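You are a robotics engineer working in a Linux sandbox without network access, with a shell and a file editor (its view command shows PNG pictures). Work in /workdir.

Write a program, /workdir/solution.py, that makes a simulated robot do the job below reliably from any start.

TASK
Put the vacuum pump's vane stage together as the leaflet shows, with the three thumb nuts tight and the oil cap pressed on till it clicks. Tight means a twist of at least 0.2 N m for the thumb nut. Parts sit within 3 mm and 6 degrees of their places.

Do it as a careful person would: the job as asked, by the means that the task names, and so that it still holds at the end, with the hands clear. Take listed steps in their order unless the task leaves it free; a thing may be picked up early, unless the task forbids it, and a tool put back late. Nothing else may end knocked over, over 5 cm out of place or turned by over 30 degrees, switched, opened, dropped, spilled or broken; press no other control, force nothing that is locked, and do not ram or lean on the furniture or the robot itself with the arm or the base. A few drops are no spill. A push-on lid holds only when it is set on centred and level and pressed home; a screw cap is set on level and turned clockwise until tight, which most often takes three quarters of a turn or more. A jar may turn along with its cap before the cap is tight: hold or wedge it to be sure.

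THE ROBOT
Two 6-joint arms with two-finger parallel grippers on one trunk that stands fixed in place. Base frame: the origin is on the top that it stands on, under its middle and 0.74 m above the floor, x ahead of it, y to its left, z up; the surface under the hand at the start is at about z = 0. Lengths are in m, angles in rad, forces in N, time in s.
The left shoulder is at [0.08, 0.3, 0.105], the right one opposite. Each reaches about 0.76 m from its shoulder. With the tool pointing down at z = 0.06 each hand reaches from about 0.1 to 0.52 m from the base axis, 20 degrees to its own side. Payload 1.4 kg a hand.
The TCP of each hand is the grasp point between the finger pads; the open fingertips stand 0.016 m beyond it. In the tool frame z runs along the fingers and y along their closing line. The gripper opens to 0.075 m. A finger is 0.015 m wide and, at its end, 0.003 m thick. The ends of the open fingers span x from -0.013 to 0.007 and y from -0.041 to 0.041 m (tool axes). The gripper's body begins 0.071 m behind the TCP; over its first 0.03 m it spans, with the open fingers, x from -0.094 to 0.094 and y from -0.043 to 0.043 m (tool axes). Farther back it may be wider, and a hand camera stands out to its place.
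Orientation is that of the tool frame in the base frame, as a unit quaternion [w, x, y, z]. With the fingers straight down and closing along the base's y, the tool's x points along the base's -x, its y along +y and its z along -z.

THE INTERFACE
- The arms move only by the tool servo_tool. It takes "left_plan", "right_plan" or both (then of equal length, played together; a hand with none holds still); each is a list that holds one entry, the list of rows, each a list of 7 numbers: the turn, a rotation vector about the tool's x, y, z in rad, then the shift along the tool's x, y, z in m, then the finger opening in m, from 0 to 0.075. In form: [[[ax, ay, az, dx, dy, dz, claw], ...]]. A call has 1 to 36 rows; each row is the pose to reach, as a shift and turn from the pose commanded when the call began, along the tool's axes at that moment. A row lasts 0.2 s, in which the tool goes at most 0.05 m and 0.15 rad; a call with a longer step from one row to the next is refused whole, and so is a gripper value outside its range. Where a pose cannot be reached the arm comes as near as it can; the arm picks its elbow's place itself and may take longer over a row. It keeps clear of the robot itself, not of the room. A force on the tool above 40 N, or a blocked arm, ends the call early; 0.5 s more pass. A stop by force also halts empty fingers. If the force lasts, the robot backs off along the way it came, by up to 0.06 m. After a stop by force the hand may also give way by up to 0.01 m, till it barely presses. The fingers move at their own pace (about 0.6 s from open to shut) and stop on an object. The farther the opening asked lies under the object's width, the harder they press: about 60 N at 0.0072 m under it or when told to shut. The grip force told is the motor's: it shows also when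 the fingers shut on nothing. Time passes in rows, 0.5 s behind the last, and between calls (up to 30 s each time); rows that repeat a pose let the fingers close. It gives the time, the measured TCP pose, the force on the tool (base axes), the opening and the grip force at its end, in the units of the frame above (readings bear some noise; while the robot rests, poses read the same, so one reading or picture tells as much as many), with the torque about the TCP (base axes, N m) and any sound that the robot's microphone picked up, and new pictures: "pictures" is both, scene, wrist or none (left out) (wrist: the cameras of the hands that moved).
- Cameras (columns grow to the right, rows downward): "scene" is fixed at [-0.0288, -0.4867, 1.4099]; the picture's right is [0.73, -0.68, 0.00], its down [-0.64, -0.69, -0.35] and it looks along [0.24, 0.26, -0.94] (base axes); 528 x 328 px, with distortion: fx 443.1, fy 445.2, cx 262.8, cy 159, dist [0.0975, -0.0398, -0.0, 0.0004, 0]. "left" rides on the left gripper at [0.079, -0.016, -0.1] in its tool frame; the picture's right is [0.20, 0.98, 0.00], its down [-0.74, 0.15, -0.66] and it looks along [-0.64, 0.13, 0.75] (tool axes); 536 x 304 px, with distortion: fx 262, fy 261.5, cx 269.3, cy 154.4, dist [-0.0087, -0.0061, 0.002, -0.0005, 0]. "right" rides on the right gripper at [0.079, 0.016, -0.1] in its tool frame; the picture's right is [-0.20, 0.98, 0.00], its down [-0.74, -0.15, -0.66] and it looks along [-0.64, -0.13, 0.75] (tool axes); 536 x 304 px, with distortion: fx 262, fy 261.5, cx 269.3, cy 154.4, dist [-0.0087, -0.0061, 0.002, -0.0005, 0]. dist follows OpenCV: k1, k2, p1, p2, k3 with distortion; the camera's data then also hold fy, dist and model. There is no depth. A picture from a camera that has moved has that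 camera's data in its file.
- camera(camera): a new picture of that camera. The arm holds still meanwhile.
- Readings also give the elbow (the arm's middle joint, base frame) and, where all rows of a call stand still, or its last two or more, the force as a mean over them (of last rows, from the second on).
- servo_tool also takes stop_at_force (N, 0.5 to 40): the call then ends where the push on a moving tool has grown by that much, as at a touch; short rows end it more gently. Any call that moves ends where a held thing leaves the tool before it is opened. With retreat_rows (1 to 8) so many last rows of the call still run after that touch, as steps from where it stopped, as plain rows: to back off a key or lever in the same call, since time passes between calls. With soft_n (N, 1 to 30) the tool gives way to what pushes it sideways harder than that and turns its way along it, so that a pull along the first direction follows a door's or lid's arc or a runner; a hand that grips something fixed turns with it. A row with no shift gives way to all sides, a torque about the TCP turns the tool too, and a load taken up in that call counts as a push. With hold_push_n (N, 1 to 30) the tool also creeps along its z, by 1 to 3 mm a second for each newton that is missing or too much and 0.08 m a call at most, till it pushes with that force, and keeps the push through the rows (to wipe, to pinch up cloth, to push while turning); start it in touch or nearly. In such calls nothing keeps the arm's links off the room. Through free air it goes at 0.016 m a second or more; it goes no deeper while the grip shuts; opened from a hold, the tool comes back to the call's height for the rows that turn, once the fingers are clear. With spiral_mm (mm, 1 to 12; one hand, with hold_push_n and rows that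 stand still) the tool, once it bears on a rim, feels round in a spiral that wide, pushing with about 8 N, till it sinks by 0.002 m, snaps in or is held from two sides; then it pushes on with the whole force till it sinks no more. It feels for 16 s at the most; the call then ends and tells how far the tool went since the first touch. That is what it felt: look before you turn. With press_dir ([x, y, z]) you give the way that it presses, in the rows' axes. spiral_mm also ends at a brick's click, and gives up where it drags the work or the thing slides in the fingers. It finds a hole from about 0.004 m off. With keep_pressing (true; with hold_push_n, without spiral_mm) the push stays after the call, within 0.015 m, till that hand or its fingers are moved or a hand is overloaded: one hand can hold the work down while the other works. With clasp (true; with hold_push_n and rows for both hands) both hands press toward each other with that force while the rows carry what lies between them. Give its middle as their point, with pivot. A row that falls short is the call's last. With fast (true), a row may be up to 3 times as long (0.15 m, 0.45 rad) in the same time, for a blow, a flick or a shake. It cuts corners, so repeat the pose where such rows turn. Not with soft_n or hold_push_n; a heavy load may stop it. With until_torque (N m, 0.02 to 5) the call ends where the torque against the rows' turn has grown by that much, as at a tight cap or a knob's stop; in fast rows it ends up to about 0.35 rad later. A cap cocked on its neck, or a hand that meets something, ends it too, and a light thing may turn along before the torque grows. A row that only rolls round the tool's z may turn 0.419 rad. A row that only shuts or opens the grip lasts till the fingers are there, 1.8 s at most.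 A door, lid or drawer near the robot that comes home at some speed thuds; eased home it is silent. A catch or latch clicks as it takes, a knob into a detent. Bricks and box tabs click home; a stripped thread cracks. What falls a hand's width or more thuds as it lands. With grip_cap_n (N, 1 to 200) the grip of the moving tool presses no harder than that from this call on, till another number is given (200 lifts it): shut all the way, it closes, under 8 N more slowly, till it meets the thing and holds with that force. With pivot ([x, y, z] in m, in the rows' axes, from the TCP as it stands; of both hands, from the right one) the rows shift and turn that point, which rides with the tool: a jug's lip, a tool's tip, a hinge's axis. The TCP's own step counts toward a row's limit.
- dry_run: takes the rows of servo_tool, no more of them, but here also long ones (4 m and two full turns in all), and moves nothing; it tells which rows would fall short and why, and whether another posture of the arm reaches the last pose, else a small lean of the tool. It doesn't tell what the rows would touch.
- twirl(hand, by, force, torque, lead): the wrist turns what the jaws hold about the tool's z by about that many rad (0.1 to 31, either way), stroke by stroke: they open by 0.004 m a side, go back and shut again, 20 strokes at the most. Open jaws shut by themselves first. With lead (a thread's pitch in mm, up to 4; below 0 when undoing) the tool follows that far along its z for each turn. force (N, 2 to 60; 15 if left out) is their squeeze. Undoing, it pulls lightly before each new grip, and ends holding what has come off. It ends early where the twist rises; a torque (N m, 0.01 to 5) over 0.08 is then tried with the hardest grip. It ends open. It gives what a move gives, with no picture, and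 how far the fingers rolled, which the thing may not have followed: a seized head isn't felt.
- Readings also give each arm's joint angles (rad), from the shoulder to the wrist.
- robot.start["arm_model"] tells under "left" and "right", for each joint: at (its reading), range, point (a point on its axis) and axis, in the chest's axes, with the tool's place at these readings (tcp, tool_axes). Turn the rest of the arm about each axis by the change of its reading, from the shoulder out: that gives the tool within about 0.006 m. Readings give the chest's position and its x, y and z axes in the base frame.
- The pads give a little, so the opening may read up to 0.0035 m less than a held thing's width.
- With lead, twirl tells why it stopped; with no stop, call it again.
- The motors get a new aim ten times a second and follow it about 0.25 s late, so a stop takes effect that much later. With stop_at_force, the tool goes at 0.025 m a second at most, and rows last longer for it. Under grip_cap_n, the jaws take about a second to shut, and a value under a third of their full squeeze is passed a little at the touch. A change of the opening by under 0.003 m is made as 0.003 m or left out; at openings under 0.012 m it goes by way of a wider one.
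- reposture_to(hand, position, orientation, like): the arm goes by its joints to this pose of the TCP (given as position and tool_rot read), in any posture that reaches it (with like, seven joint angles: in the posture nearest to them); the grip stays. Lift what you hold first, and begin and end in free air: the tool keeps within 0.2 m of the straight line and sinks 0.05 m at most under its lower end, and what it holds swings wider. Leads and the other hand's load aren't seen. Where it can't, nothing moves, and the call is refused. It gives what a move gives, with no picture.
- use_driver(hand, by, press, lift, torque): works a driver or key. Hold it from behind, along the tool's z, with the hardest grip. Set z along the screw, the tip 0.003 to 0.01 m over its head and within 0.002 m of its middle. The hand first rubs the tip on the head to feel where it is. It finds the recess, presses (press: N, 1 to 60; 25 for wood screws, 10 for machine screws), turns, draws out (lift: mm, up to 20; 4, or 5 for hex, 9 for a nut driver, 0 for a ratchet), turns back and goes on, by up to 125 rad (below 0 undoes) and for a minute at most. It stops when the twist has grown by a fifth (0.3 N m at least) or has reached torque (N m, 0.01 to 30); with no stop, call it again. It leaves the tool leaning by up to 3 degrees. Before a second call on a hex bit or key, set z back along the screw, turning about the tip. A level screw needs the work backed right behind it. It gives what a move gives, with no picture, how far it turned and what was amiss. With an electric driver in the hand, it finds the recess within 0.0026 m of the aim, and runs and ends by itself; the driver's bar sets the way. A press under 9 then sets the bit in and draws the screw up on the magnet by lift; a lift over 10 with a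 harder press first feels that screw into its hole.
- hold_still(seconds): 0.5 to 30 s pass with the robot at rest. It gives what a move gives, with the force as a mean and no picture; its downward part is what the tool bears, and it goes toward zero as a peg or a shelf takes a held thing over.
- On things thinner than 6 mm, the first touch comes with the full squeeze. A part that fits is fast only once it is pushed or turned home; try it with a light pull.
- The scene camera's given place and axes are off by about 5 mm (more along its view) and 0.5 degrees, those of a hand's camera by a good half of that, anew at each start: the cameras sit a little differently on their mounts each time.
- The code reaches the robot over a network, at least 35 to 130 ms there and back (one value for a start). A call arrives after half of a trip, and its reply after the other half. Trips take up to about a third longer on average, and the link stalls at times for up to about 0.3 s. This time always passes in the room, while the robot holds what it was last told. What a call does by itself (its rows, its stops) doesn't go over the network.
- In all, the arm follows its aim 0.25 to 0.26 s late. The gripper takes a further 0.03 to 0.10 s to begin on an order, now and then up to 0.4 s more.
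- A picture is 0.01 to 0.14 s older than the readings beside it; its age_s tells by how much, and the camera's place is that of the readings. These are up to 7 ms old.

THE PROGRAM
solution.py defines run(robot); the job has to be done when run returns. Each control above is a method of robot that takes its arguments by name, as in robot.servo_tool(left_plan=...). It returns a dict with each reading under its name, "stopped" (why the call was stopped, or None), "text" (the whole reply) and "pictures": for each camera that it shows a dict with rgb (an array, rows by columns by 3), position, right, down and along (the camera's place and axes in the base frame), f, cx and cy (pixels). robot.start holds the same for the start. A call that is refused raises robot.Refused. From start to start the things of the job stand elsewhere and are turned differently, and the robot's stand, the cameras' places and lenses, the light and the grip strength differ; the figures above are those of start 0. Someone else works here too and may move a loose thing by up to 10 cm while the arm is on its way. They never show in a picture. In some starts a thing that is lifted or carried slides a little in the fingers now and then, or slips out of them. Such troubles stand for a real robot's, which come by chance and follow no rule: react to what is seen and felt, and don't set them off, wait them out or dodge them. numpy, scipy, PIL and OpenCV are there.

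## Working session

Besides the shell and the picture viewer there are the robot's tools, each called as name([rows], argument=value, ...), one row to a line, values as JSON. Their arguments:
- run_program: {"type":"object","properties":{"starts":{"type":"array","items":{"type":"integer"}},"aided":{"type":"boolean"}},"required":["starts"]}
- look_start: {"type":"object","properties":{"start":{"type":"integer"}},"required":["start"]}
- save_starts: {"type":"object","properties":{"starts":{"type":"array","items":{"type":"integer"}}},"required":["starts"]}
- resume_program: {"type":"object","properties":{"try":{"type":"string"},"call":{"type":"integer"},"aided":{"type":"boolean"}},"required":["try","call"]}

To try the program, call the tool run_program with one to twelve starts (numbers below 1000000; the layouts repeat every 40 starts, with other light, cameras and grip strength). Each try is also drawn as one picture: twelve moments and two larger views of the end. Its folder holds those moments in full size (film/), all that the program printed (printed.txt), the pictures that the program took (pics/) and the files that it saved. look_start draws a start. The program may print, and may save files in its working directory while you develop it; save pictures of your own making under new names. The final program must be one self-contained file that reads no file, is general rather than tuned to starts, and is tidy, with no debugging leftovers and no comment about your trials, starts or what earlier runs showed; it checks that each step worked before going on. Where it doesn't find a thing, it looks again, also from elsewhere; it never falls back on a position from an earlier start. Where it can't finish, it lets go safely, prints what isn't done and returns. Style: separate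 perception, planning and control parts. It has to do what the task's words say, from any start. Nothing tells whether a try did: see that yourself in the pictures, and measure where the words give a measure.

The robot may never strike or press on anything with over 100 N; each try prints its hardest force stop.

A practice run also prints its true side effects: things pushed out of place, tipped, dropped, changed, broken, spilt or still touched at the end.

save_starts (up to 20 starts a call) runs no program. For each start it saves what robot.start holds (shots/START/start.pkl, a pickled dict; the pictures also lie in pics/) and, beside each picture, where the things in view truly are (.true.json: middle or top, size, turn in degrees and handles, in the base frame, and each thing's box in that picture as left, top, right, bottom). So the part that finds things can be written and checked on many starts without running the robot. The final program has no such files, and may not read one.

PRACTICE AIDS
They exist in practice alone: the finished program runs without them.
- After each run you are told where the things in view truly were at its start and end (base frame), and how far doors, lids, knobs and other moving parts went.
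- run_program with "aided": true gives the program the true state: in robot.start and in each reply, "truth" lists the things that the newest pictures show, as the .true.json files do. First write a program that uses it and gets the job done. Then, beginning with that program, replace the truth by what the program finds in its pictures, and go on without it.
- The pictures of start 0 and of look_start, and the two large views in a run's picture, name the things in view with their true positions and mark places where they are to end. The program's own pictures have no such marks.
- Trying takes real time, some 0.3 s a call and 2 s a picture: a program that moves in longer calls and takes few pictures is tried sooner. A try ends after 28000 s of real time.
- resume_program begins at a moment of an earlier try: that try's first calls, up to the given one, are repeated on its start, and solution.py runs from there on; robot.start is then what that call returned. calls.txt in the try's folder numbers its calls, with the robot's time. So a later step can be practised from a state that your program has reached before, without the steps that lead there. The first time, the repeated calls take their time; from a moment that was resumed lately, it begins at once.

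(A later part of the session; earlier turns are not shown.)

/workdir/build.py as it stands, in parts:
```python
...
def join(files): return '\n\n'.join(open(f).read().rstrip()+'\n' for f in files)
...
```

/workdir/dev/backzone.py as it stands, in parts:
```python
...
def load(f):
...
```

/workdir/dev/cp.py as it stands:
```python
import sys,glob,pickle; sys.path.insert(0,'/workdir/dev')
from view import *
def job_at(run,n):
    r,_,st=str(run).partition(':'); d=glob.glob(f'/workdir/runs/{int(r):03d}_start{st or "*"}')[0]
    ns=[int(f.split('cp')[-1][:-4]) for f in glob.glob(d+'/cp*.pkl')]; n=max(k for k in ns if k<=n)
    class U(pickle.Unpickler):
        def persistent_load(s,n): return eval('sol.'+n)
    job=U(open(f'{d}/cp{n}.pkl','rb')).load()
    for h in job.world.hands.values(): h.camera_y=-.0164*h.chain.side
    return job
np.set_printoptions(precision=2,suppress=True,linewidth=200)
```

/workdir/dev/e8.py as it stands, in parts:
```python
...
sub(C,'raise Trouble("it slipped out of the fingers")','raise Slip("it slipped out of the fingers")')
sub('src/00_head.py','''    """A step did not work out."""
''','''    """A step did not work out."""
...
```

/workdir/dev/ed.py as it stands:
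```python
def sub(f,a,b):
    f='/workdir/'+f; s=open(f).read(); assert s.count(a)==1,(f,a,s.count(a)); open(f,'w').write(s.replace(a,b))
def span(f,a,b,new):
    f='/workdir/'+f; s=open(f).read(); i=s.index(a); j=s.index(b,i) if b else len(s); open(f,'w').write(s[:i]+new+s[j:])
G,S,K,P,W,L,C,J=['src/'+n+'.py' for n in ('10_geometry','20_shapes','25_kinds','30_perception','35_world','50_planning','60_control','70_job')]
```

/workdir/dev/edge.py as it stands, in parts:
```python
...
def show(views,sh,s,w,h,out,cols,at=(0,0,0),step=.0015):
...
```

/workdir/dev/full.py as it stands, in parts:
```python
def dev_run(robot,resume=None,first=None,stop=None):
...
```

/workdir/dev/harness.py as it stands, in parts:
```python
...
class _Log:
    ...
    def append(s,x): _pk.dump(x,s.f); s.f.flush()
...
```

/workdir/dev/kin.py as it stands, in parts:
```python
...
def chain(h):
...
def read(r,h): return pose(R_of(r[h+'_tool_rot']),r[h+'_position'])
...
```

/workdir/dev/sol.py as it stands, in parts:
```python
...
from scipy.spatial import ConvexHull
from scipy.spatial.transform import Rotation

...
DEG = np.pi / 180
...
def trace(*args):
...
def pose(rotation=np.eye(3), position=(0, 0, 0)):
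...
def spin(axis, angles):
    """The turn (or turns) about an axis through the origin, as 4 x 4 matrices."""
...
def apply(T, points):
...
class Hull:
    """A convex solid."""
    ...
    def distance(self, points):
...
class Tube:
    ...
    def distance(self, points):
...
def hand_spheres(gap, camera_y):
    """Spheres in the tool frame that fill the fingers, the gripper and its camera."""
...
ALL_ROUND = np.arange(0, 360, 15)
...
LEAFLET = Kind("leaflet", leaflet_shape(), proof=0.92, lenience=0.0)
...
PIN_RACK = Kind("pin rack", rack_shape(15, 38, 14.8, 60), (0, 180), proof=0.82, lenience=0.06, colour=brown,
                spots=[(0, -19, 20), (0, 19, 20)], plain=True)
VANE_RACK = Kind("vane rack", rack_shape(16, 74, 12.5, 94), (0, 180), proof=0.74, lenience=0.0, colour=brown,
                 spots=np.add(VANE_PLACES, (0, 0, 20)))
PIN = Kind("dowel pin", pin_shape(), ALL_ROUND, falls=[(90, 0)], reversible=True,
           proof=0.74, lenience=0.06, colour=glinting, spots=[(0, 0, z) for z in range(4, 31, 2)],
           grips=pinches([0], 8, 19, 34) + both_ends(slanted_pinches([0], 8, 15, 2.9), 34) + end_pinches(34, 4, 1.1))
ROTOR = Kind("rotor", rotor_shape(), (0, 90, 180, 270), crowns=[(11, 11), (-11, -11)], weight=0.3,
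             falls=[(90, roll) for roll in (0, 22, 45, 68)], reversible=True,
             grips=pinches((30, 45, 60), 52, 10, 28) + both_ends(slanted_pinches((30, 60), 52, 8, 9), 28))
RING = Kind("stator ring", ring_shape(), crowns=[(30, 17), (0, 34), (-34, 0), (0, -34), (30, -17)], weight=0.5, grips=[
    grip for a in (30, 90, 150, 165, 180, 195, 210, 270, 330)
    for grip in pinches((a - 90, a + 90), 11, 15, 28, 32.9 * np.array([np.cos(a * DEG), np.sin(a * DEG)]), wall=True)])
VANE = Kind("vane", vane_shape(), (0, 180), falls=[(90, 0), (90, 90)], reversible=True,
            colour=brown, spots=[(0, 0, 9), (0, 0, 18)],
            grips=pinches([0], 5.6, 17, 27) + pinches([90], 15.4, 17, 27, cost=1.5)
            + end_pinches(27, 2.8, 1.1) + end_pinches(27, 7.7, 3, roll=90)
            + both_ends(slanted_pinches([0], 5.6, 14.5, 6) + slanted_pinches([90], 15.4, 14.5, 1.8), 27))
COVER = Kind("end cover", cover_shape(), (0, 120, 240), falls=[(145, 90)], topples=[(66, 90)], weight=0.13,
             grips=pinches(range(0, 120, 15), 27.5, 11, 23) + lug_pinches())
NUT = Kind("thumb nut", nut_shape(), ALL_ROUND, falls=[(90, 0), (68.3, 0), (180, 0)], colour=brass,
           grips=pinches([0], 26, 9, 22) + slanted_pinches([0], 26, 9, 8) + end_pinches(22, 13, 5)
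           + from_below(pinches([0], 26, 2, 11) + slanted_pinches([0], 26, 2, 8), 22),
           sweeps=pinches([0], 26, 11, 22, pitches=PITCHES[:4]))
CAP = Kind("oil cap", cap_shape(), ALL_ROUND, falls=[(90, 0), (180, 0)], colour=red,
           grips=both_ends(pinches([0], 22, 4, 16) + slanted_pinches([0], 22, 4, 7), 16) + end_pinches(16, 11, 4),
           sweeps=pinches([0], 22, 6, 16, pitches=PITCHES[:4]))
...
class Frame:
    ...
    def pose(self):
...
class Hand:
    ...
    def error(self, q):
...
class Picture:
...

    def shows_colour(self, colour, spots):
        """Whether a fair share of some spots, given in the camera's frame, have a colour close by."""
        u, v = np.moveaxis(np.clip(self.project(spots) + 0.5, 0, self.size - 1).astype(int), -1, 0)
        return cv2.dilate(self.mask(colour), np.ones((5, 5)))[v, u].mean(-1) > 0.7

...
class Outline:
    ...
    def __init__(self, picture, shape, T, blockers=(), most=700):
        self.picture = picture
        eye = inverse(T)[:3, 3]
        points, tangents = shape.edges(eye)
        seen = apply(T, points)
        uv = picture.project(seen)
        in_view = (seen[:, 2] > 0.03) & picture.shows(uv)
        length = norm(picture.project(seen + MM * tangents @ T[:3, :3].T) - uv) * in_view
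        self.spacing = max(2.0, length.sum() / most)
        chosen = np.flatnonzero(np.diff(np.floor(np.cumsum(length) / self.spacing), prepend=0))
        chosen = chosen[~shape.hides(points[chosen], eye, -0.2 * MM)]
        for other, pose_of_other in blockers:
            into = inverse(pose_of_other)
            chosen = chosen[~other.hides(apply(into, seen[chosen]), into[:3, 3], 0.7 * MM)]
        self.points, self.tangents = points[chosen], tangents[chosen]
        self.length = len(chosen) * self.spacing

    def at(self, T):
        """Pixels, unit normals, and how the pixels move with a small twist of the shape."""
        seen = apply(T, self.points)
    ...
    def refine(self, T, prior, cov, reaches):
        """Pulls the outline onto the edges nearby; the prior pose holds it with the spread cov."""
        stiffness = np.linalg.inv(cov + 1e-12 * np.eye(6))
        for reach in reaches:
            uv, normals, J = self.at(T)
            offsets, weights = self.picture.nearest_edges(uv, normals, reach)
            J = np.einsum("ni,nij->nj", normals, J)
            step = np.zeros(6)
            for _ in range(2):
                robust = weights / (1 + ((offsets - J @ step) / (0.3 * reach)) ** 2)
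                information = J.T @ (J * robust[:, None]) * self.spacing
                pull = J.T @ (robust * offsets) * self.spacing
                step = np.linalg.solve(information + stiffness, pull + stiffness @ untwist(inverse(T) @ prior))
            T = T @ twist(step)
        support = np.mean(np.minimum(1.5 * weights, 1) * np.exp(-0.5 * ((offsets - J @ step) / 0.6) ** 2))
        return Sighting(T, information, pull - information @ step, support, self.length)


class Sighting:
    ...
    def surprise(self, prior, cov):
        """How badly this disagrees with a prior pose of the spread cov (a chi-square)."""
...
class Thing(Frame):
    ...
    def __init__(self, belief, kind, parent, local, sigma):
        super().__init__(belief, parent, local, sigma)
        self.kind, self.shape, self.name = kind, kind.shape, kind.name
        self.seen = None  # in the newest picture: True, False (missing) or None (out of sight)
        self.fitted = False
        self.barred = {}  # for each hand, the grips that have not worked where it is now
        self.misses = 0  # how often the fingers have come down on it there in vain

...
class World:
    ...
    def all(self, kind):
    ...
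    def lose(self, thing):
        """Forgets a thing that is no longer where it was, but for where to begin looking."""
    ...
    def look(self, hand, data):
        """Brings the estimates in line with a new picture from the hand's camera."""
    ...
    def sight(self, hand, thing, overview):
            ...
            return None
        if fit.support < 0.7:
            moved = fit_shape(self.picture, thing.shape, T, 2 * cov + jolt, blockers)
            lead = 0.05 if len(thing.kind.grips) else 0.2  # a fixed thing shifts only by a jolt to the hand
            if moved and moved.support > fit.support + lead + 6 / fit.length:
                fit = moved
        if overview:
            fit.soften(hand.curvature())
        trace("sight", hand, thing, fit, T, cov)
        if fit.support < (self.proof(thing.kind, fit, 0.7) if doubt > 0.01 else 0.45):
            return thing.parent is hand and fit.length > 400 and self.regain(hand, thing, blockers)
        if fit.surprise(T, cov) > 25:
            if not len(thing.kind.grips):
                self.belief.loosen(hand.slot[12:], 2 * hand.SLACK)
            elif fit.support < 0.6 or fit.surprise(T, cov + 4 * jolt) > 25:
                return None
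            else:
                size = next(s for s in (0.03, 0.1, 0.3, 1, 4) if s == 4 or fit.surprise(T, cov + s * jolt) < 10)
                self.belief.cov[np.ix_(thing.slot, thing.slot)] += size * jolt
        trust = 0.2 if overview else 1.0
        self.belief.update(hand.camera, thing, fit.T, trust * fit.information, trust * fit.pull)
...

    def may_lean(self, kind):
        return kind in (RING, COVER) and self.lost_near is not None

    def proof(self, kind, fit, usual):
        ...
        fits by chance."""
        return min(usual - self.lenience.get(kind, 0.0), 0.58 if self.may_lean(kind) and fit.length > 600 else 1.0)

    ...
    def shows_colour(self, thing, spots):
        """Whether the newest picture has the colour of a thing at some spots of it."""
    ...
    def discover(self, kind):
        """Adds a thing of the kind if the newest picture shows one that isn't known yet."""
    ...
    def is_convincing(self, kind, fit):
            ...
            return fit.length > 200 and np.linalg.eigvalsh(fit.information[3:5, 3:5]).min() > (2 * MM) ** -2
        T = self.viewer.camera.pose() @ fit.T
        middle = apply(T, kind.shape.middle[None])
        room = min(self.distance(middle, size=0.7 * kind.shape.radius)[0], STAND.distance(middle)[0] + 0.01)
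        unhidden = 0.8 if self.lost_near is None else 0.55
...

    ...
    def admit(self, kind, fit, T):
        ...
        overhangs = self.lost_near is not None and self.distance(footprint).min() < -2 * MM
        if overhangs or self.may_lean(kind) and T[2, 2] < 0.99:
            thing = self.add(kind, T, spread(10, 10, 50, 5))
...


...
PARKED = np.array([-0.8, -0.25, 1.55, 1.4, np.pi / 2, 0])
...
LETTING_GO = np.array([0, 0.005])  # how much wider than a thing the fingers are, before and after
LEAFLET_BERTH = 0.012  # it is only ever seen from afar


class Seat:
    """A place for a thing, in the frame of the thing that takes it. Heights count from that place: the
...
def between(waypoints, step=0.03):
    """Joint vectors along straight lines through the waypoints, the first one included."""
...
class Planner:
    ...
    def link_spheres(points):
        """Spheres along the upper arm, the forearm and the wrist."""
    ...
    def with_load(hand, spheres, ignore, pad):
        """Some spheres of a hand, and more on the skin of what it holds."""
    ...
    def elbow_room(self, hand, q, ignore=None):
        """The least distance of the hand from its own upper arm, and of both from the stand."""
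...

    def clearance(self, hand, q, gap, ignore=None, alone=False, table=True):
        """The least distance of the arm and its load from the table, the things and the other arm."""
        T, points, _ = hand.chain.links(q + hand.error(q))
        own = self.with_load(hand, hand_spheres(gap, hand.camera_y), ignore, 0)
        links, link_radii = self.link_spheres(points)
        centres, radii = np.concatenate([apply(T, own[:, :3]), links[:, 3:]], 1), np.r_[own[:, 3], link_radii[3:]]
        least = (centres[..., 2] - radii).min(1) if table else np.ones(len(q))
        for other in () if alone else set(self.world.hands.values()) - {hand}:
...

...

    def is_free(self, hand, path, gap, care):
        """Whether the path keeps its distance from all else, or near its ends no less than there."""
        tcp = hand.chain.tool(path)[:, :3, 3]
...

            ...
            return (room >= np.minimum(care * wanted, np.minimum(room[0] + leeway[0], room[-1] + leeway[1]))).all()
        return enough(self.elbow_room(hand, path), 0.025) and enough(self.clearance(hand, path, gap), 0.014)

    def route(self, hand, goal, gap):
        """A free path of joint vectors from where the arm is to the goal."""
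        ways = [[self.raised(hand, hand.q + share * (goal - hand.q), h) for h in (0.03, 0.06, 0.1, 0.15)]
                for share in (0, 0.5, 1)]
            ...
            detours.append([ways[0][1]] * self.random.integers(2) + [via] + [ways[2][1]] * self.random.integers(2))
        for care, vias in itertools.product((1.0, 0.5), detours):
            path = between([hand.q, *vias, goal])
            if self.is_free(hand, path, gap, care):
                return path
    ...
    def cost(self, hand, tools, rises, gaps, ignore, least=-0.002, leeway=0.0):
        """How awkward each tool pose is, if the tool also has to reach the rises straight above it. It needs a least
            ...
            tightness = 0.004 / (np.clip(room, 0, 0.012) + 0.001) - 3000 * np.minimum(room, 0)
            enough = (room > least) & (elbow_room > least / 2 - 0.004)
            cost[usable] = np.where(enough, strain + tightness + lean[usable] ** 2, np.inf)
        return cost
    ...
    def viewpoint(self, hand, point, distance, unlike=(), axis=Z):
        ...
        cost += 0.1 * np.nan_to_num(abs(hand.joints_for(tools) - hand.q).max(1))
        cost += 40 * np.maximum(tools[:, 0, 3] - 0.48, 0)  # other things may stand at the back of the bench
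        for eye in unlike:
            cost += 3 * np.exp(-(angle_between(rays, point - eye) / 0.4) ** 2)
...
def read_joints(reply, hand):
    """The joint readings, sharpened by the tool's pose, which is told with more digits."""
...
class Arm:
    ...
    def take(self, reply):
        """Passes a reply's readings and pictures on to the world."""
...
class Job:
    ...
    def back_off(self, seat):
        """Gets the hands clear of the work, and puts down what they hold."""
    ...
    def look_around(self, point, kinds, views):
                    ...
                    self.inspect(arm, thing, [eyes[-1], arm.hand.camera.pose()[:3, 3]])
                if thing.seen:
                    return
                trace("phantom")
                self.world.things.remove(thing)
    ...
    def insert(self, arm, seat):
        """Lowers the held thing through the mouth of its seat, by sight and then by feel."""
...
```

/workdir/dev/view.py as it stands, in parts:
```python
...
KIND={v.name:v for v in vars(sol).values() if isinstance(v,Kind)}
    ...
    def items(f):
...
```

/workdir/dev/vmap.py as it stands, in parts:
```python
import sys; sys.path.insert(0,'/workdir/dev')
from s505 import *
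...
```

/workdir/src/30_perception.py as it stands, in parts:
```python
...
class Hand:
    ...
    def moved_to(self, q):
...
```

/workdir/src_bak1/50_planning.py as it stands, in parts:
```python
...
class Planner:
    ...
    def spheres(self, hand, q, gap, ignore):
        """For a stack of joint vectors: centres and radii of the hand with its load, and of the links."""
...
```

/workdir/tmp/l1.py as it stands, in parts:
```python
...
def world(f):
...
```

```bash
cd /workdir && python - <<'E'
import sys; sys.path.insert(0,'/workdir/dev')
from ed import *
# 1 edges that fall on each other count once
sub(P,'''        self.length = len(chosen) * self.spacing
''','''        self.length = len(chosen) * self.spacing
        apart = cdist(uv[chosen], uv[chosen]) / self.spacing
        self.shares = 1 / np.exp(-apart ** 2).sum(1)  # edges that fall on one line in the picture count once
''')
sub(P,'''        support = np.mean(np.minimum(1.5 * weights, 1) * np.exp(-0.5 * ((offsets - J @ step) / 0.6) ** 2))
''','''        agreement = np.minimum(1.5 * weights, 1) * np.exp(-0.5 * ((offsets - J @ step) / 0.6) ** 2)
        support = agreement @ self.shares / max(self.shares.sum(), 1e-9)
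''')
sub('src/00_head.py','from scipy.spatial.transform','from scipy.spatial.distance import cdist\nfrom scipy.spatial.transform')
# 2 halo
sub(P,'''    def shows_colour(self, colour, spots):
        """Whether a fair share of some spots, given in the camera's frame, have a colour close by."""''','''    def shows_colour(self, colour, spots, share=0.7):
        """Whether a share of some spots, given in the camera's frame, have a colour close by."""''')
sub(P,'[v, u].mean(-1) > 0.7','[v, u].mean(-1) > share')
sub(W,'''        T = self.viewer.camera.pose() @ fit.T
        middle = apply(T, kind.shape.middle[None])
''','''        halo = apply(fit.T, kind.shape.middle[None]) + 0.045 * spin(Z, ALL_ROUND * DEG)[:, :3, 0]
        if kind.shape.radius < 0.04 and self.picture.shows_colour(red, halo, 0.33):  # a bit of a red bin
            return False
        T = self.viewer.camera.pose() @ fit.T
        middle = apply(T, kind.shape.middle[None])
''')
# 3 leaflet
sub(W,'''        if fit.surprise(T, cov) > 25:
            if not len(thing.kind.grips):''','''        if fit.surprise(T, cov) > 25:
            if thing.kind is LEAFLET:
                return None
            if not len(thing.kind.grips):''')
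# 4 leaning rotor
sub(W,'return kind in (RING, COVER) and self.lost_near is not None','return kind in (ROTOR, RING, COVER) and self.lost_near is not None')
sub(W,'''        return min(usual - self.lenience.get(kind, 0.0), 0.58 if self.may_lean(kind) and fit.length > 600 else 1.0)''',
'''        is_long = self.may_lean(kind) and kind.shape.radius > 0.04 and fit.length > 600
        return min(usual - self.lenience.get(kind, 0.0), 0.58 if is_long else 1.0)''')
sub(W,'if overhangs or self.may_lean(kind) and T[2, 2] < 0.99:','if overhangs or self.may_lean(kind) and 1e-6 < abs(T[2, 2]) < 0.99:')
# 5 back of the bench
sub(L,'''LEAFLET_BERTH = 0.012  # it is only ever seen from afar
''','''LEAFLET_BERTH = 0.012  # it is only ever seen from afar
BACK_OF_BENCH = Hull([(x, y, z) for x, top in ((0.49, 0.14), (0.58, 0.19), (2, 0.19))  # bins and cans may stand there
                      for y in (-2, 2) for z in (-1, top)])
''')
sub(L,'''    def clearance(self, hand, q, gap, ignore=None, alone=False, table=True):
        """The least distance of the arm and its load from the table, the things and the other arm."""
        T, points, _ = hand.chain.links(q + hand.error(q))
        own = self.with_load(hand, hand_spheres(gap, hand.camera_y), ignore, 0)
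        links, link_radii = self.link_spheres(points)
        centres, radii = np.concatenate([apply(T, own[:, :3]), links[:, 3:]], 1), np.r_[own[:, 3], link_radii[3:]]
''','''    def spheres(self, hand, q, gap, ignore=None):
        """The centres and radii of spheres along the forearm, the hand and its load."""
        T, points, _ = hand.chain.links(q + hand.error(q))
        own = self.with_load(hand, hand_spheres(gap, hand.camera_y), ignore, 0)
        links, link_radii = self.link_spheres(points)
        return np.concatenate([apply(T, own[:, :3]), links[:, 3:]], 1), np.r_[own[:, 3], link_radii[3:]]

    def room_at_back(self, hand, q, gap):
        """How far the arm stays out of the back of the bench."""
        centres, radii = self.spheres(hand, q, gap)
        return (BACK_OF_BENCH.distance(centres) - radii).min(1)

    def clearance(self, hand, q, gap, ignore=None, alone=False, table=True):
        """The least distance of the arm and its load from the table, the things and the other arm."""
        centres, radii = self.spheres(hand, q, gap, ignore)
''')
sub(L,'''    def is_free(self, hand, path, gap, care):
        """Whether the path keeps its distance from all else, or near its ends no less than there."""''','''    def is_free(self, hand, path, gap, care, shy):
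        """Whether the path keeps its distance from all else, or near its ends no less than there. A shy one
        also keeps out of the back of the bench."""''')
sub(L,'''        return enough(self.elbow_room(hand, path), 0.025) and enough(self.clearance(hand, path, gap), 0.014)''',
'''        return ((not shy or enough(self.room_at_back(hand, path, gap) / 2, 0.005))
                and enough(self.elbow_room(hand, path), 0.025) and enough(self.clearance(hand, path, gap), 0.014))''')
sub(L,'''        for care, vias in itertools.product((1.0, 0.5), detours):
            path = between([hand.q, *vias, goal])
            if self.is_free(hand, path, gap, care):''','''        for (care, shy), vias in itertools.product(((1.0, True), (1.0, False), (0.5, False)), detours):
            path = between([hand.q, *vias, goal])
            if self.is_free(hand, path, gap, care, shy):''')
sub(L,'''            enough = (room > least) & (elbow_room > least / 2 - 0.004)
            cost[usable] = np.where(enough, strain + tightness + lean[usable] ** 2, np.inf)''','''            intrusion = -20 * np.minimum(self.room_at_back(hand, q[0][usable], np.max(gaps)), 0)
            enough = (room > least) & (elbow_room > least / 2 - 0.004)
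            cost[usable] = np.where(enough, strain + tightness + intrusion + lean[usable] ** 2, np.inf)''')
sub(L,'''        cost += 40 * np.maximum(tools[:, 0, 3] - 0.48, 0)  # other things may stand at the back of the bench
''','')
E
python build.py; python - <<'E'
import sys; sys.path.insert(0,'/workdir/dev')
from sol import *
for k in (ROTOR,RING,COVER,NUT,CAP,VANE,PIN,PIN_RACK,VANE_RACK): print(k.name,round(k.shape.radius,4),[round(r[2,2],3) for r in k.rests])
E
cat dev/s505.py dev/vmap.py
```

```text
rotor 0.0295 [np.float64(1.0), np.float64(0.0), np.float64(0.0), np.float64(0.0), np.float64(0.0)]
stator ring 0.0641 [np.float64(1.0)]
end cover 0.0652 [np.float64(1.0), np.float64(-0.819)]
thumb nut 0.017 [np.float64(1.0), np.float64(0.0), np.float64(0.37), np.float64(-1.0)]
oil cap 0.0136 [np.float64(1.0), np.float64(0.0), np.float64(-1.0)]
vane 0.0158 [np.float64(1.0), np.float64(0.0), np.float64(0.0)]
dowel pin 0.0166 [np.float64(1.0), np.float64(0.0)]
pin rack 0.0616 [np.float64(1.0)]
vane rack 0.095 [np.float64(1.0)]
import sys; sys.path.insert(0,'/workdir/dev')
from sol import *
np.set_printoptions(precision=3,suppress=True,linewidth=200)
def scene(y0=0.0,leaf=(.623,-.184,7)):
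    w=World(); s=spread(.05,.5,1,.3)
    pump=w.add(PUMP,shift(.3,y0,.052),s); w.add(LEAFLET,shift(leaf[0],leaf[1],0)@spin(Z,leaf[2]*DEG)@shift(-LEAFLET.shape.middle*[1,1,0]),s)
    w.add(PIN_RACK,shift(.38,y0+.31,0),s); w.add(VANE_RACK,shift(.23,y0-.24,0),s)
    T=[w.add(RING,np.eye(4),s,pump),w.add(COVER,shift(0,0,STAGE_MM*MM),s,pump)]
    T+=[w.add(NUT,shift(x*MM,y*MM,(STAGE_MM+COVER_MM)*MM),s,pump) for x,y in STUDS[:2]]
    for t in T: t.fitted=True
    for h in w.hands.values(): h.moved_to(PARKED.copy()); h.gap=0.0
    x,y=STUDS[2]; seat=Seat(NUT,pump,shift(x*MM,y*MM,(STAGE_MM+COVER_MM)*MM),mouth=14.5,release=7.5)
    return w,Planner(w,0),seat
if __name__=='__main__':
    w,p,seat=scene()
    nut=w.add(NUT,shift(.381,-.055,0)@NUT.rests[3],spread(.05,.5,1,.3)); print(nut.middle(),NUT.shape.radius,LEAFLET.shape.middle, w.distance(nut.middle()[None],but=nut))
    for h in w.hands.values():
        for d in (.21,.235,.25,.28):
            t=p.viewpoint(h,nut.middle(),d,[],Z)
            print(h.name,d,None if t is None else (norm((t@h.camera.local)[:3,3]-nut.middle()).round(3),(t@h.camera.local)[:3,3],t[:3,3]))
    print(len(p.grips([nut],seat)))
    for h in w.hands.values(): print(h.name,np.isfinite(p.grip_costs(h,nut)).sum())
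    try: sp=p.spare_seat(nut,seat); print(sp.pose())
    except Trouble as e: print(e)
    print(len(p.rough_grips(nut)))
import sys; sys.path.insert(0,'/workdir/dev')
from s505 import *
import time
from multiprocessing import Pool
def row(a):
    y0,x=a
    w,p,seat=scene(y0,(.6,y0-.2,3)); out=''
    for y in np.arange(.7,-.71,-.035):
        pt=np.array([x,y,.011])
        if min(w.distance(pt[None])[0],STAND.distance(pt[None])[0])<.008 or not in_work_area(pt[None])[0]: out+='#'; continue
        v=[p.viewpoint(h,pt,.21) is not None for h in w.hands.values()]
        out+=' LR.'[v[0]+2*v[1]].replace(' ','X')
    return f'{x:5.2f} '+out
if __name__=='__main__':
  for y0 in (0.0,-0.15):
    t=time.time()
    with Pool(8) as P: print('\n'.join(P.map(row,[(y0,x) for x in np.arange(.66,-.05,-.035)])))
    print(time.time()-t)
```

```bash
cd /workdir && cat > dev/routes.py <<'E'
from cp import *
import time
from multiprocessing import Pool
def one(run):
    LOG,EV=load(run); out=[]
    E=[e for e in EV if e['ev']=='follow' and len(e['marks'])>8 and e['n']>30]
    for e in E:
        job=job_at(run,e['n']); p=job.planner; h=job.world.hands[e['hand']]
        q=np.r_[[e['start']],e['marks']]; z=p.room_at_back(h,q,.04)
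        if z.min()>.01: continue
        for o in job.world.hands.values(): o.moved_to(PARKED.copy() if o is not h else e['start'])
        calls=[]; f=p.is_free
        p.is_free=lambda *a:(calls.append(a[3:]),f(*a))[1]
        t=time.time()
        try: path=p.route(h,e['marks'][-1],.04)
        except Trouble: continue
        z2=p.room_at_back(h,path,.04)
        out.append(f"{run} {e['n']} ends {z[0]*1e3:4.0f} {z[-1]*1e3:4.0f} old min {z.min()*1e3:4.0f} mean {np.minimum(z,0).mean()*1e3:4.0f} new min {z2.min()*1e3:4.0f} mean {np.minimum(z2,0).mean()*1e3:4.0f} tries {len(calls)} {calls[-1]} len {len(between(q))-len(q)+1} {len(path)} t {time.time()-t:.1f}")
    return out
if __name__=='__main__':
    with Pool(4) as P:
        for o in P.map(one,sys.argv[1:]): print('\n'.join(o[:14]))
E
cd dev && timeout 550 python routes.py 60:612 60:628 60:615 60:624
```

```text
60:612 42 ends   13   24 old min    5 mean    0 new min   13 mean    0 tries 2 (1.0, True) len 17 33 t 0.2
60:612 77 ends    8  -33 old min  -33 mean  -17 new min  -33 mean  -17 tries 1 (1.0, True) len 21 33 t 0.2
60:612 83 ends  -33  -63 old min  -66 mean  -52 new min  -64 mean   -7 tries 45 (1.0, True) len 21 54 t 0.3
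60:612 90 ends  -56  -11 old min  -57 mean  -42 new min  -57 mean  -44 tries 1 (1.0, True) len 29 35 t 0.2
60:612 96 ends   -9  147 old min   -9 mean   -1 new min   -9 mean   -0 tries 4 (1.0, True) len 20 27 t 0.3
60:612 206 ends  145  -52 old min  -52 mean   -6 new min  -52 mean   -5 tries 3 (1.0, True) len 31 47 t 0.3
60:612 219 ends  -52  148 old min  -52 mean   -5 new min  -52 mean   -6 tries 2 (1.0, True) len 31 47 t 0.2
60:612 359 ends  116  -13 old min  -13 mean   -1 new min  -13 mean   -1 tries 14 (1.0, True) len 25 35 t 0.5
60:612 378 ends  -18  110 old min  -18 mean   -3 new min  -19 mean   -2 tries 1 (1.0, True) len 20 21 t 0.2
60:612 493 ends  -36   17 old min  -36 mean  -11 new min  -36 mean  -11 tries 1 (1.0, True) len 14 19 t 0.1
60:612 495 ends   17  231 old min    3 mean    0 new min   13 mean    0 tries 12 (1.0, True) len 33 58 t 0.3
60:612 498 ends  231    2 old min  -53 mean  -15 new min    2 mean    0 tries 47 (1.0, True) len 45 103 t 0.3
60:612 506 ends  233   15 old min    1 mean    0 new min   11 mean    0 tries 13 (1.0, True) len 32 58 t 0.2
60:612 509 ends   13   -7 old min  -13 mean   -3 new min   -8 mean   -2 tries 2 (1.0, True) len 26 43 t 0.1
60:628 61 ends  128  -70 old min  -70 mean  -20 new min  -69 mean  -19 tries 1 (1.0, True) len 17 32 t 0.2
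60:628 80 ends   72    6 old min    6 mean    0 new min    5 mean    0 tries 1 (1.0, True) len 13 19 t 0.2
60:628 85 ends    5  136 old min    5 mean    0 new min    5 mean    0 tries 4 (1.0, True) len 12 20 t 0.2
60:628 207 ends  122   -3 old min  -18 mean   -5 new min   -3 mean   -0 tries 47 (1.0, True) len 36 130 t 0.5
60:628 215 ends   -1  -31 old min  -31 mean  -19 new min  -31 mean  -20 tries 2 (1.0, True) len 15 19 t 0.2
60:628 224 ends  -29  151 old min  -30 mean  -10 new min  -29 mean   -2 tries 30 (1.0, True) len 38 58 t 0.3
60:628 417 ends   93   -9 old min   -9 mean   -1 new min   -9 mean   -1 tries 3 (1.0, True) len 9 19 t 0.2
60:628 419 ends   -8   12 old min   -8 mean   -2 new min   -8 mean   -2 tries 1 (1.0, True) len 15 23 t 0.2
60:628 426 ends   60  -22 old min  -22 mean   -3 new min  -22 mean   -3 tries 1 (1.0, True) len 12 21 t 0.2
60:628 429 ends  -22   -2 old min  -22 mean   -2 new min  -22 mean   -6 tries 2 (1.0, True) len 20 37 t 0.2
60:628 434 ends   -3  127 old min   -3 mean   -0 new min   -3 mean   -0 tries 10 (1.0, True) len 24 31 t 0.4
60:628 540 ends  226  -40 old min  -40 mean   -7 new min  -40 mean   -4 tries 2 (1.0, True) len 35 45 t 0.2
60:628 548 ends  -42  130 old min  -42 mean   -6 new min  -42 mean   -6 tries 2 (1.0, True) len 13 18 t 0.1
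60:615 486 ends   34  233 old min    8 mean    0 new min   10 mean    0 tries 6 (1.0, True) len 51 58 t 0.2
60:615 489 ends  235  -25 old min  -40 mean  -13 new min  -25 mean   -2 tries 27 (1.0, True) len 43 58 t 0.3
60:615 491 ends  -24  -56 old min  -56 mean  -43 new min  -55 mean  -35 tries 2 (1.0, True) len 24 37 t 0.2
60:615 494 ends  -55  -11 old min  -55 mean  -40 new min  -55 mean  -33 tries 2 (1.0, True) len 22 33 t 0.2
60:615 499 ends  -10  239 old min  -10 mean   -1 new min  -10 mean   -0 tries 75 (1.0, True) len 44 60 t 1.7
60:615 544 ends  214  -15 old min  -15 mean   -2 new min  -14 mean   -1 tries 5 (1.0, True) len 34 41 t 0.3
60:615 557 ends   -8  233 old min  -47 mean  -16 new min   -8 mean   -0 tries 47 (1.0, True) len 42 98 t 0.4
60:615 560 ends  233  -34 old min  -34 mean   -7 new min  -34 mean   -3 tries 19 (1.0, True) len 45 53 t 0.1
60:615 566 ends  -36  146 old min  -36 mean   -3 new min  -36 mean   -2 tries 2 (1.0, True) len 29 36 t 0.1
60:615 678 ends    1  -47 old min  -47 mean  -21 new min  -47 mean  -20 tries 1 (1.0, True) len 17 28 t 0.1
60:624 179 ends  237  -10 old min  -10 mean   -2 new min  -10 mean   -0 tries 11 (1.0, True) len 44 56 t 0.3
60:624 252 ends    1   26 old min  -11 mean   -4 new min    1 mean    0 tries 2 (1.0, True) len 25 31 t 0.2
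60:624 315 ends  107  -26 old min  -26 mean   -4 new min  -26 mean   -3 tries 3 (1.0, True) len 14 20 t 0.2
60:624 328 ends   29  234 old min  -16 mean   -1 new min   18 mean    0 tries 12 (1.0, True) len 57 65 t 0.3
60:624 549 ends   30   -3 old min   -4 mean   -0 new min   -2 mean   -0 tries 2 (1.0, True) len 26 41 t 0.2
60:624 554 ends   -8   91 old min  -15 mean   -2 new min   -7 mean   -0 tries 46 (1.0, True) len 61 133 t 0.5
```

```bash
cd /workdir && python - <<'E'
import sys; sys.path.insert(0,'/workdir/dev')
from ed import *
sub(L,'for h in (0.03, 0.06, 0.1, 0.15)]','for h in (0.03, 0.06, 0.1, 0.15, 0.22)]')
E
sed -n 106,113p runs/060_start604/calls.txt | cut -c1-140; dev/tr 60:604 107 111 m | cut -c1-140; grep -n -A4 "FORCED DROP rotor" runs/060_start601/trace.txt | cut -c1-150; grep -n "FORCED DROP rotor" -A3 runs/0[3-6]*/trace.txt | grep TRUTH | cut -c1-140
```

```text
106 264.9 s servo_tool
107 266.9 s servo_tool
108 269.0 s servo_tool
109 274.2 s servo_tool
110 274.3 s camera
111 276.3 s servo_tool
112 278.3 s servo_tool
113 282.3 s servo_tool
[107]   servo_tool left rows 4 t 266.9 gap 0.0513 F [-0.2, 0.5, -0.2] M [-0.11, -0.01, 0.0]  
[107] gap 51.3 52.0
[108]   servo_tool left rows 7 t 269.0 gap 0.0513 F [0.1, 0.8, -3.8] M [-0.04, 0.05, -0.01]  
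[108] in hand [-0.57  0.04 -0.31 -1.41  0.12 -0.09]
[108] FORCED DROP rotor 11 [296.48 304.47 111.12]
[109]   servo_tool left rows 18 t 274.2 gap 0.0 F [-0.1, 0.5, 0.4] M [-0.01, -0.01, -0.04]  
[110]   camera right rows 0 t None gap None F None M None  {'taken': ''}
[110] TRUTH [([0.329, 0.264, 0.079], 138, 99.0)]
[110] TROUBLE it slipped out of the fingers
[111]   servo_tool left rows 7 t 276.3 gap 0.0 F [-0.9, -0.3, -0.4] M [0.02, 0.02, -0.02]  
270:[94] FORCED DROP rotor 11 [ 297.72 -211.36  122.09]
271-[95]   servo_tool left rows 19 t 246.3 gap 0.0 F [-0.5, 0.4, 0.7] M [0.02, 0.05, -0.02]  
272-[96]   camera right rows 0 t None gap None F None M None  {'taken': ''}
273-[96] TRUTH [([0.315, -0.167, 0.08], 132, 109.0)]
274-[96] TROUBLE it slipped out of the fingers
runs/032_start1/trace.txt-417-[135] TRUTH [([0.56, 0.003, 0.014], 0, -144.0)]
runs/032_start35/trace.txt-753-[266] TRUTH [([0.555, 0.235, 0.014], 0, -137.0)]
runs/032_start36/trace.txt-770-[226] TRUTH [([0.382, 0.093, 0.026], 90, 65.0)]
runs/032_start38/trace.txt-345-[104] TRUTH [([0.135, 0.106, 0.014], 0, -146.0)]
runs/033_start12/trace.txt-497-[163] TRUTH [([0.293, 0.456, 0.014], 0, 74.0)]
runs/033_start18/trace.txt-353-[123] TRUTH [([0.262, 0.514, 0.026], 90, -20.0)]
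runs/033_start26/trace.txt-354-[120] TRUTH [([0.543, 0.178, 0.014], 0, 85.0)]
runs/033_start31/trace.txt-437-[149] TRUTH [([0.424, 0.026, 0.014], 0, -15.0)]
runs/033_start35/trace.txt-421-[143] TRUTH [([0.508, 0.178, 0.014], 0, -159.0)]
runs/033_start36/trace.txt-461-[148] TRUTH [([0.443, 0.249, 0.014], 180, -51.0)]
runs/033_start5/trace.txt-270-[98] TRUTH [([0.242, 0.278, 0.014], 0, 150.0)]
runs/033_start7/trace.txt-484-[171] TRUTH [([0.186, 0.06, 0.014], 0, -80.0)]
runs/035_start14/trace.txt-463-[135] TRUTH [([0.14, 0.144, 0.014], 0, -157.0)]
runs/035_start18/trace.txt-366-[118] TRUTH [([0.181, 0.618, 0.014], 0, 12.0)]
runs/035_start2/trace.txt-367-[132] TRUTH [([0.181, 0.464, 0.014], 0, -105.0)]
runs/035_start20/trace.txt-303-[107] TRUTH [([0.406, 0.511, 0.014], 0, -19.0)]
runs/035_start27/trace.txt-358-[120] TRUTH [([0.266, 0.08, 0.014], 0, 3.0)]
runs/035_start3/trace.txt-591-[177] TRUTH [([0.458, 0.101, 0.014], 0, 85.0)]
runs/035_start36/trace.txt-450-[135] TRUTH [([0.389, 0.107, 0.014], 0, 51.0)]
runs/035_start37/trace.txt-351-[126] TRUTH [([0.216, 0.312, 0.014], 0, 87.0)]
runs/035_start9/trace.txt-379-[127] TRUTH [([0.596, -0.06, 0.016], 174, 128.0)]
runs/060_start601/trace.txt-273-[96] TRUTH [([0.315, -0.167, 0.08], 132, 109.0)]
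runs/060_start604/trace.txt-358-[110] TRUTH [([0.329, 0.264, 0.079], 138, 99.0)]
runs/060_start628/trace.txt-211-[68] TRUTH []
runs/060_start638/trace.txt-558-[155] TRUTH [([0.201, 0.12, 0.014], 0, 38.0)]
```

```bash
cd /workdir && python build.py && cat > dev/lostrep.py <<'E'
"""usage: run cp from to kind : feed logged pictures to a checkpoint world with the kind lost, try discover on each"""
from cp import *
import time
def go(run,cp,a,b,name,show=False):
    LOG,EV=load(run); job=job_at(run,cp); w=job.world; kind=KIND[name]; N=[0]
    def tr(what,*x):
        if what=='found': print(N[0],what,*x)
    sol.trace=tr
    for t in w.all(kind):
        if not t.fitted: w.lose(t); break
    for n in range(cp+1,b+1):
        r=LOG[n][2]; N[0]=n
        if LOG[n][0] in('camera','dry_run') or isinstance(r,str): continue
        for h in w.hands.values(): h.moved_to(read_joints(r,h)); h.gap=r[h.name+'_finger_gap']
        P=[k for k in r.get('pictures') or {} if k!='scene']
        if P and n>=a:
            w.look(w.hands[P[0]],r['pictures'][P[0]]); t0=time.time()
            t=w.discover(kind)
            if t: w.things.remove(t)
            print(n,'pic',(w.viewer.camera.pose()[:3,3]*1e3).round(),f'{time.time()-t0:.1f}s') if show else 0
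if __name__=='__main__': go(sys.argv[1],*map(int,sys.argv[2:5]),sys.argv[5],len(sys.argv)>6)
E
cd dev && (python lostrep.py 60:604 102 111 150 rotor v > ../tmp/o1.txt & python lostrep.py 60:601 83 97 130 rotor v > ../tmp/o2.txt; wait; cat ../tmp/o1.txt ../tmp/o2.txt)
```

```text
113 pic [354. 288. 273.] 7.5s
115 pic [274. 162. 226.] 7.2s
117 found rotor 0.71 416 [249.6 146.8  26. ] [-1.    0.01 -0.  ] -45
117 pic [235. 408. 227.] 6.7s
119 pic [259. 122. 243.] 12.1s
121 pic [123.  80. 206.] 7.1s
123 pic [185. 116. 130.] 11.4s
125 found rotor 0.82 608 [351.3 260.5  78. ] [0.49 0.45 0.74] 90
125 pic [504. 290. 268.] 12.7s
127 pic [451. 414. 269.] 12.7s
128 pic [400. 609. 233.] 10.8s
130 pic [317. 458. 270.] 9.4s
132 pic [312. 257. 222.] 6.8s
134 pic [314. 130. 267.] 11.0s
136 pic [446. 164. 270.] 9.3s
138 pic [279. 219. 247.] 8.2s
141 found rotor 0.68 244 [401.6 610.2  26. ] [-1.    0.03  0.  ] -88
141 pic [317. 459. 420.] 9.5s
143 pic [385. 638. 274.] 4.8s
145 pic [401. 368. 242.] 4.6s
147 pic [332. 259. 203.] 4.1s
149 pic [375. 436. 202.] 4.6s
101 found rotor 0.85 580 [ 299.1 -172.1   79.6] [-0.55 -0.48  0.68] -81
101 pic [ 285. -237.  272.] 8.4s
103 pic [ 247. -104.  248.] 6.0s
105 pic [ 241. -394.  242.] 10.0s
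107 pic [ 239. -397.  240.] 11.7s
109 pic [ 252. -319.  186.] 14.0s
111 pic [ 253. -321.  171.] 13.0s
112 pic [ 253. -322.  154.] 11.6s
116 pic [ 257. -357.  233.] 9.6s
119 pic [ 265. -354.  245.] 10.0s
120 pic [ 124. -402.  221.] 7.4s
122 found rotor 0.93 476 [ 300.1 -171.4   79.5] [-0.57 -0.48  0.66] 99
122 pic [ 106. -405.  230.] 7.8s
123 pic [ 124. -513.  206.] 7.2s
125 pic [ 179. -298.  230.] 9.3s
127 pic [ 153. -446.  234.] 9.6s
129 pic [ 328. -460.  247.] 5.4s
```

```bash
cd /workdir && python - <<'E'
import re,glob,collections
res=collections.defaultdict(list)
for f in sorted(glob.glob('runs/0[4-6]*/trace.txt')):
    L=open(f).read().split('\n')
    lost=False
    for i,l in enumerate(L):
        if 'TROUBLE' in l: lost=True
        m=re.match(r'\[(\d+)\] found (\D+) (\d\.\d+) (\d+)',l)
        if m and lost:
            name=m.group(2); sup=None; out=None; n=int(m.group(1))
            sees=[]
            for l2 in L[i+1:i+400]:
                m2=re.match(r'\[(\d+)\]      see (.{9}) sup (\S+) len +(\d+) chi +(\S+)',l2)
                if m2 and m2.group(2).strip()==name[:9].strip() and int(m2.group(1))<=n+5 and int(m2.group(1))>n: sees.append((int(m2.group(1)),float(m2.group(3))))
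                if 'phantom' in l2: out='ph'; break
                if 'found '+name in l2: out='re'; break
                if 'in hand' in l2: out='true'; break
                if 'MOVED' in l2 or 'missed it' in l2: out='bad'; break
            if sees and out in('true','bad'):
                first=[s for k,s in sees if k==sees[0][0]]
                res[name,out].append((float(m.group(3)),min(first) if name in('vane','thumb nut','dowel pin') else first[0]))
for k,v in sorted(res.items()): print(k,len(v),sorted(v,key=lambda x:x[1])[:14])
E
```

```text
('dowel pin', 'bad') 5 [(1.16, 0.58), (0.98, 0.61), (0.77, 0.63), (0.79, 0.67), (0.92, 0.68)]
('dowel pin', 'true') 28 [(1.0, 0.48), (1.05, 0.5), (1.12, 0.51), (1.02, 0.53), (1.11, 0.53), (1.12, 0.56), (0.99, 0.57), (0.88, 0.59), (1.22, 0.6), (1.24, 0.6), (1.07, 0.6), (1.3, 0.61), (1.22, 0.62), (0.93, 0.65)]
('end cover', 'bad') 2 [(0.55, 0.54), (0.79, 0.93)]
('end cover', 'true') 20 [(0.64, 0.66), (0.64, 0.66), (0.84, 0.67), (0.63, 0.71), (0.73, 0.73), (0.8, 0.73), (0.85, 0.75), (0.86, 0.75), (0.89, 0.75), (0.86, 0.75), (0.73, 0.8), (0.73, 0.81), (0.73, 0.81), (0.81, 0.84)]
('oil cap', 'true') 6 [(0.89, 0.61), (0.94, 0.76), (0.83, 0.78), (0.83, 0.8), (0.94, 0.92), (0.96, 0.97)]
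('rotor', 'bad') 22 [(0.72, 0.46), (0.77, 0.48), (0.74, 0.48), (0.69, 0.48), (0.74, 0.52), (0.76, 0.53), (0.78, 0.55), (0.76, 0.56), (0.71, 0.58), (0.72, 0.58), (0.81, 0.6), (0.79, 0.61), (0.77, 0.62), (0.71, 0.62)]
('rotor', 'true') 6 [(0.88, 0.72), (0.83, 0.85), (0.88, 0.87), (0.89, 0.88), (0.89, 0.89), (0.89, 0.95)]
('stator ring', 'true') 21 [(0.73, 0.63), (0.75, 0.67), (0.71, 0.67), (0.69, 0.69), (0.75, 0.7), (0.7, 0.71), (0.78, 0.72), (0.71, 0.72), (0.77, 0.72), (0.71, 0.73), (0.75, 0.74), (0.78, 0.74), (0.83, 0.74), (0.71, 0.74)]
('thumb nut', 'bad') 3 [(0.73, 0.05), (0.84, 0.64), (0.83, 0.71)]
('thumb nut', 'true') 21 [(0.89, 0.15), (0.79, 0.61), (0.84, 0.63), (0.87, 0.64), (0.75, 0.65), (0.73, 0.65), (0.82, 0.66), (0.72, 0.66), (0.82, 0.67), (0.72, 0.67), (0.87, 0.68), (0.74, 0.69), (0.83, 0.69), (0.79, 0.69)]
('vane', 'bad') 1 [(0.93, 0.6)]
('vane', 'true') 20 [(0.73, 0.66), (0.8, 0.7), (0.8, 0.82), (0.95, 0.83), (0.9, 0.85), (0.96, 0.85), (0.96, 0.86), (0.93, 0.88), (0.92, 0.89), (0.97, 0.89), (0.93, 0.89), (0.87, 0.9), (0.95, 0.9), (0.94, 0.9)]
```

```bash
cd /workdir && python dev/view.py 60:604 113 115 125 132 -s 1.1 -c 2 -n
```

```text
(no output)
```

View /workdir/tmp/a.png

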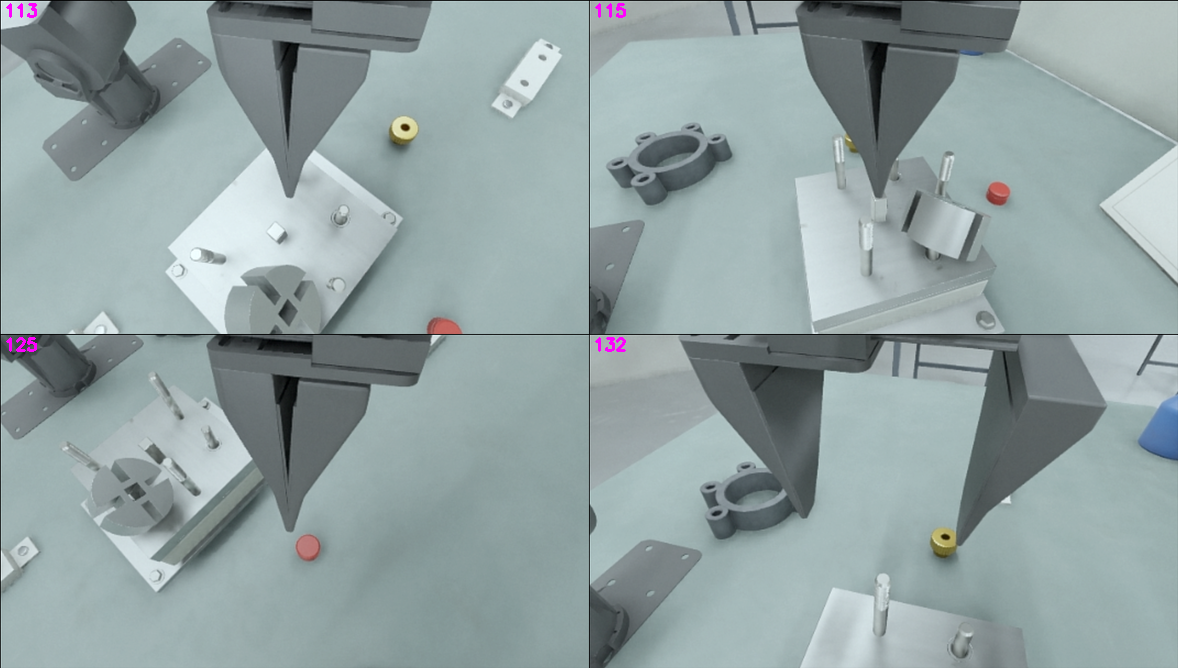

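```bash
cd /workdir && for f in runs/0[2-6]*/trace.txt; do awk '/TROUBLE/{exit} /found rotor/{print $4; exit}' $f; done | sort -n | uniq -c | tr '\n' ';' | tr -s ' '
```

```text
 1 0.7; 2 0.71; 2 0.72; 5 0.73; 2 0.74; 4 0.75; 2 0.76; 3 0.77; 6 0.78; 4 0.79; 5 0.8; 8 0.81; 10 0.82; 8 0.83; 1 0.835009825843838; 1 0.8358781759221146; 1 0.8362463279732152; 7 0.84; 13 0.85; 1 0.8561197705452149; 6 0.86; 1 0.8652419565368545; 10 0.87; 1 0.8731256884515857; 9 0.88; 12 0.89; 1 0.8932993575476053; 1 0.8962922257838887; 1 0.8988179360252369; 16 0.9; 1 0.9067748479511533; 1 0.9075843897659228; 9 0.91; 1 0.9122396504405178; 1 0.9152580450040867; 8 0.92; 1 0.9272761469094599; 1 0.93;
```

```bash
cd /workdir && python - <<'E'
import sys; sys.path.insert(0,'/workdir/dev')
from ed import *
sub(W,'''        self.fitted = False
        self.barred''','''        self.support = 0.0  # the share of its outline that showed at its last sighting
        self.fitted = False
        self.barred''')
sub(W,'''        trace("sight", hand, thing, fit, T, cov)
''','''        trace("sight", hand, thing, fit, T, cov)
        thing.support = fit.support
''')
sub(W,'''    def may_lean(self, kind):''','''    def shows_plainly(self, thing):
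        """Whether the newest picture leaves no doubt about a thing. A pin mirrors the table, and never does better
        than just show."""
        return thing.seen and (thing.kind is PIN or thing.support > 0.57 - self.lenience.get(thing.kind, 0.0))

    def may_lean(self, kind):''')
sub(J,'''                if thing.seen:
                    return
                trace("phantom")''','''                if self.world.shows_plainly(thing):
                    return
                trace("phantom")''')
E
cat > dev/res.py <<'E'
def _first(job):
    t,=job.world.all(ROTOR); job.world.picked_from[ROTOR]=[t.pose()]; job.world.lose(t); job.world.lost_near=np.array(_NEAR); NCALL[0]=_N; open('n0','w').write(str(_N))
    for a in job.arms.values():
        a.command=None; a.take(a.robot.start); a.opening=a.hand.gap
    job.back_off(None)
_N,_NEAR,_CP=109,(.296,.304,.022),'/workdir/runs/060_start604/cp102.pkl'
def run(robot): dev_run(robot,_CP,_first,stop=lambda job,seat: len(job.log)>=4)
E
python build.py full res
```

```text
(no output)
```

resume_program(try="060_start604", call=109, aided=true)

```text
start 604: the program ran to its end; ended at 559 s after 121 calls; force stops 0; side effects: none; picture: runs/061_start604/film.png
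truly, at the start (base frame, m): slotted rotor middle [0.276, 0.612, 0.014], turned -15.0 degrees; stator ring middle [0.103, 0.479, 0.014], turned 43.0 degrees; end cover middle [0.369, -0.067, 0.016], turned 143.0 degrees; thumb nut middle [0.315, 0.458, 0.011], turned -125.0 degrees; thumb nut middle [0.354, 0.037, 0.011], turned 70.0 degrees; thumb nut middle [0.22, -0.077, 0.011], turned 10.0 degrees; oil cap middle [0.441, 0.332, 0.008], turned -73.0 degrees; parts bin middle [0.62, -0.28, 0.063], turned -92.0 degrees; leaflet middle [0.612, 0.07, 0.133], turned -96.0 degrees
truly, at the end (base frame, m): slotted rotor middle [0.297, 0.3, 0.066], turned 90.0 degrees; stator ring middle [0.309, 0.3, 0.066], turned -90.0 degrees; end cover middle [0.369, -0.067, 0.016], turned 143.0 degrees; thumb nut middle [0.315, 0.458, 0.011], turned -125.0 degrees; thumb nut middle [0.354, 0.037, 0.011], turned 70.0 degrees; thumb nut middle [0.22, -0.077, 0.011], turned 10.0 degrees; oil cap middle [0.441, 0.332, 0.008], turned -73.0 degrees
rotor: it does not go in
stator ring: it slipped out of the fingers
Not done: 4 x vane, 1 x end cover, 3 x thumb nut, 1 x oil cap.
```

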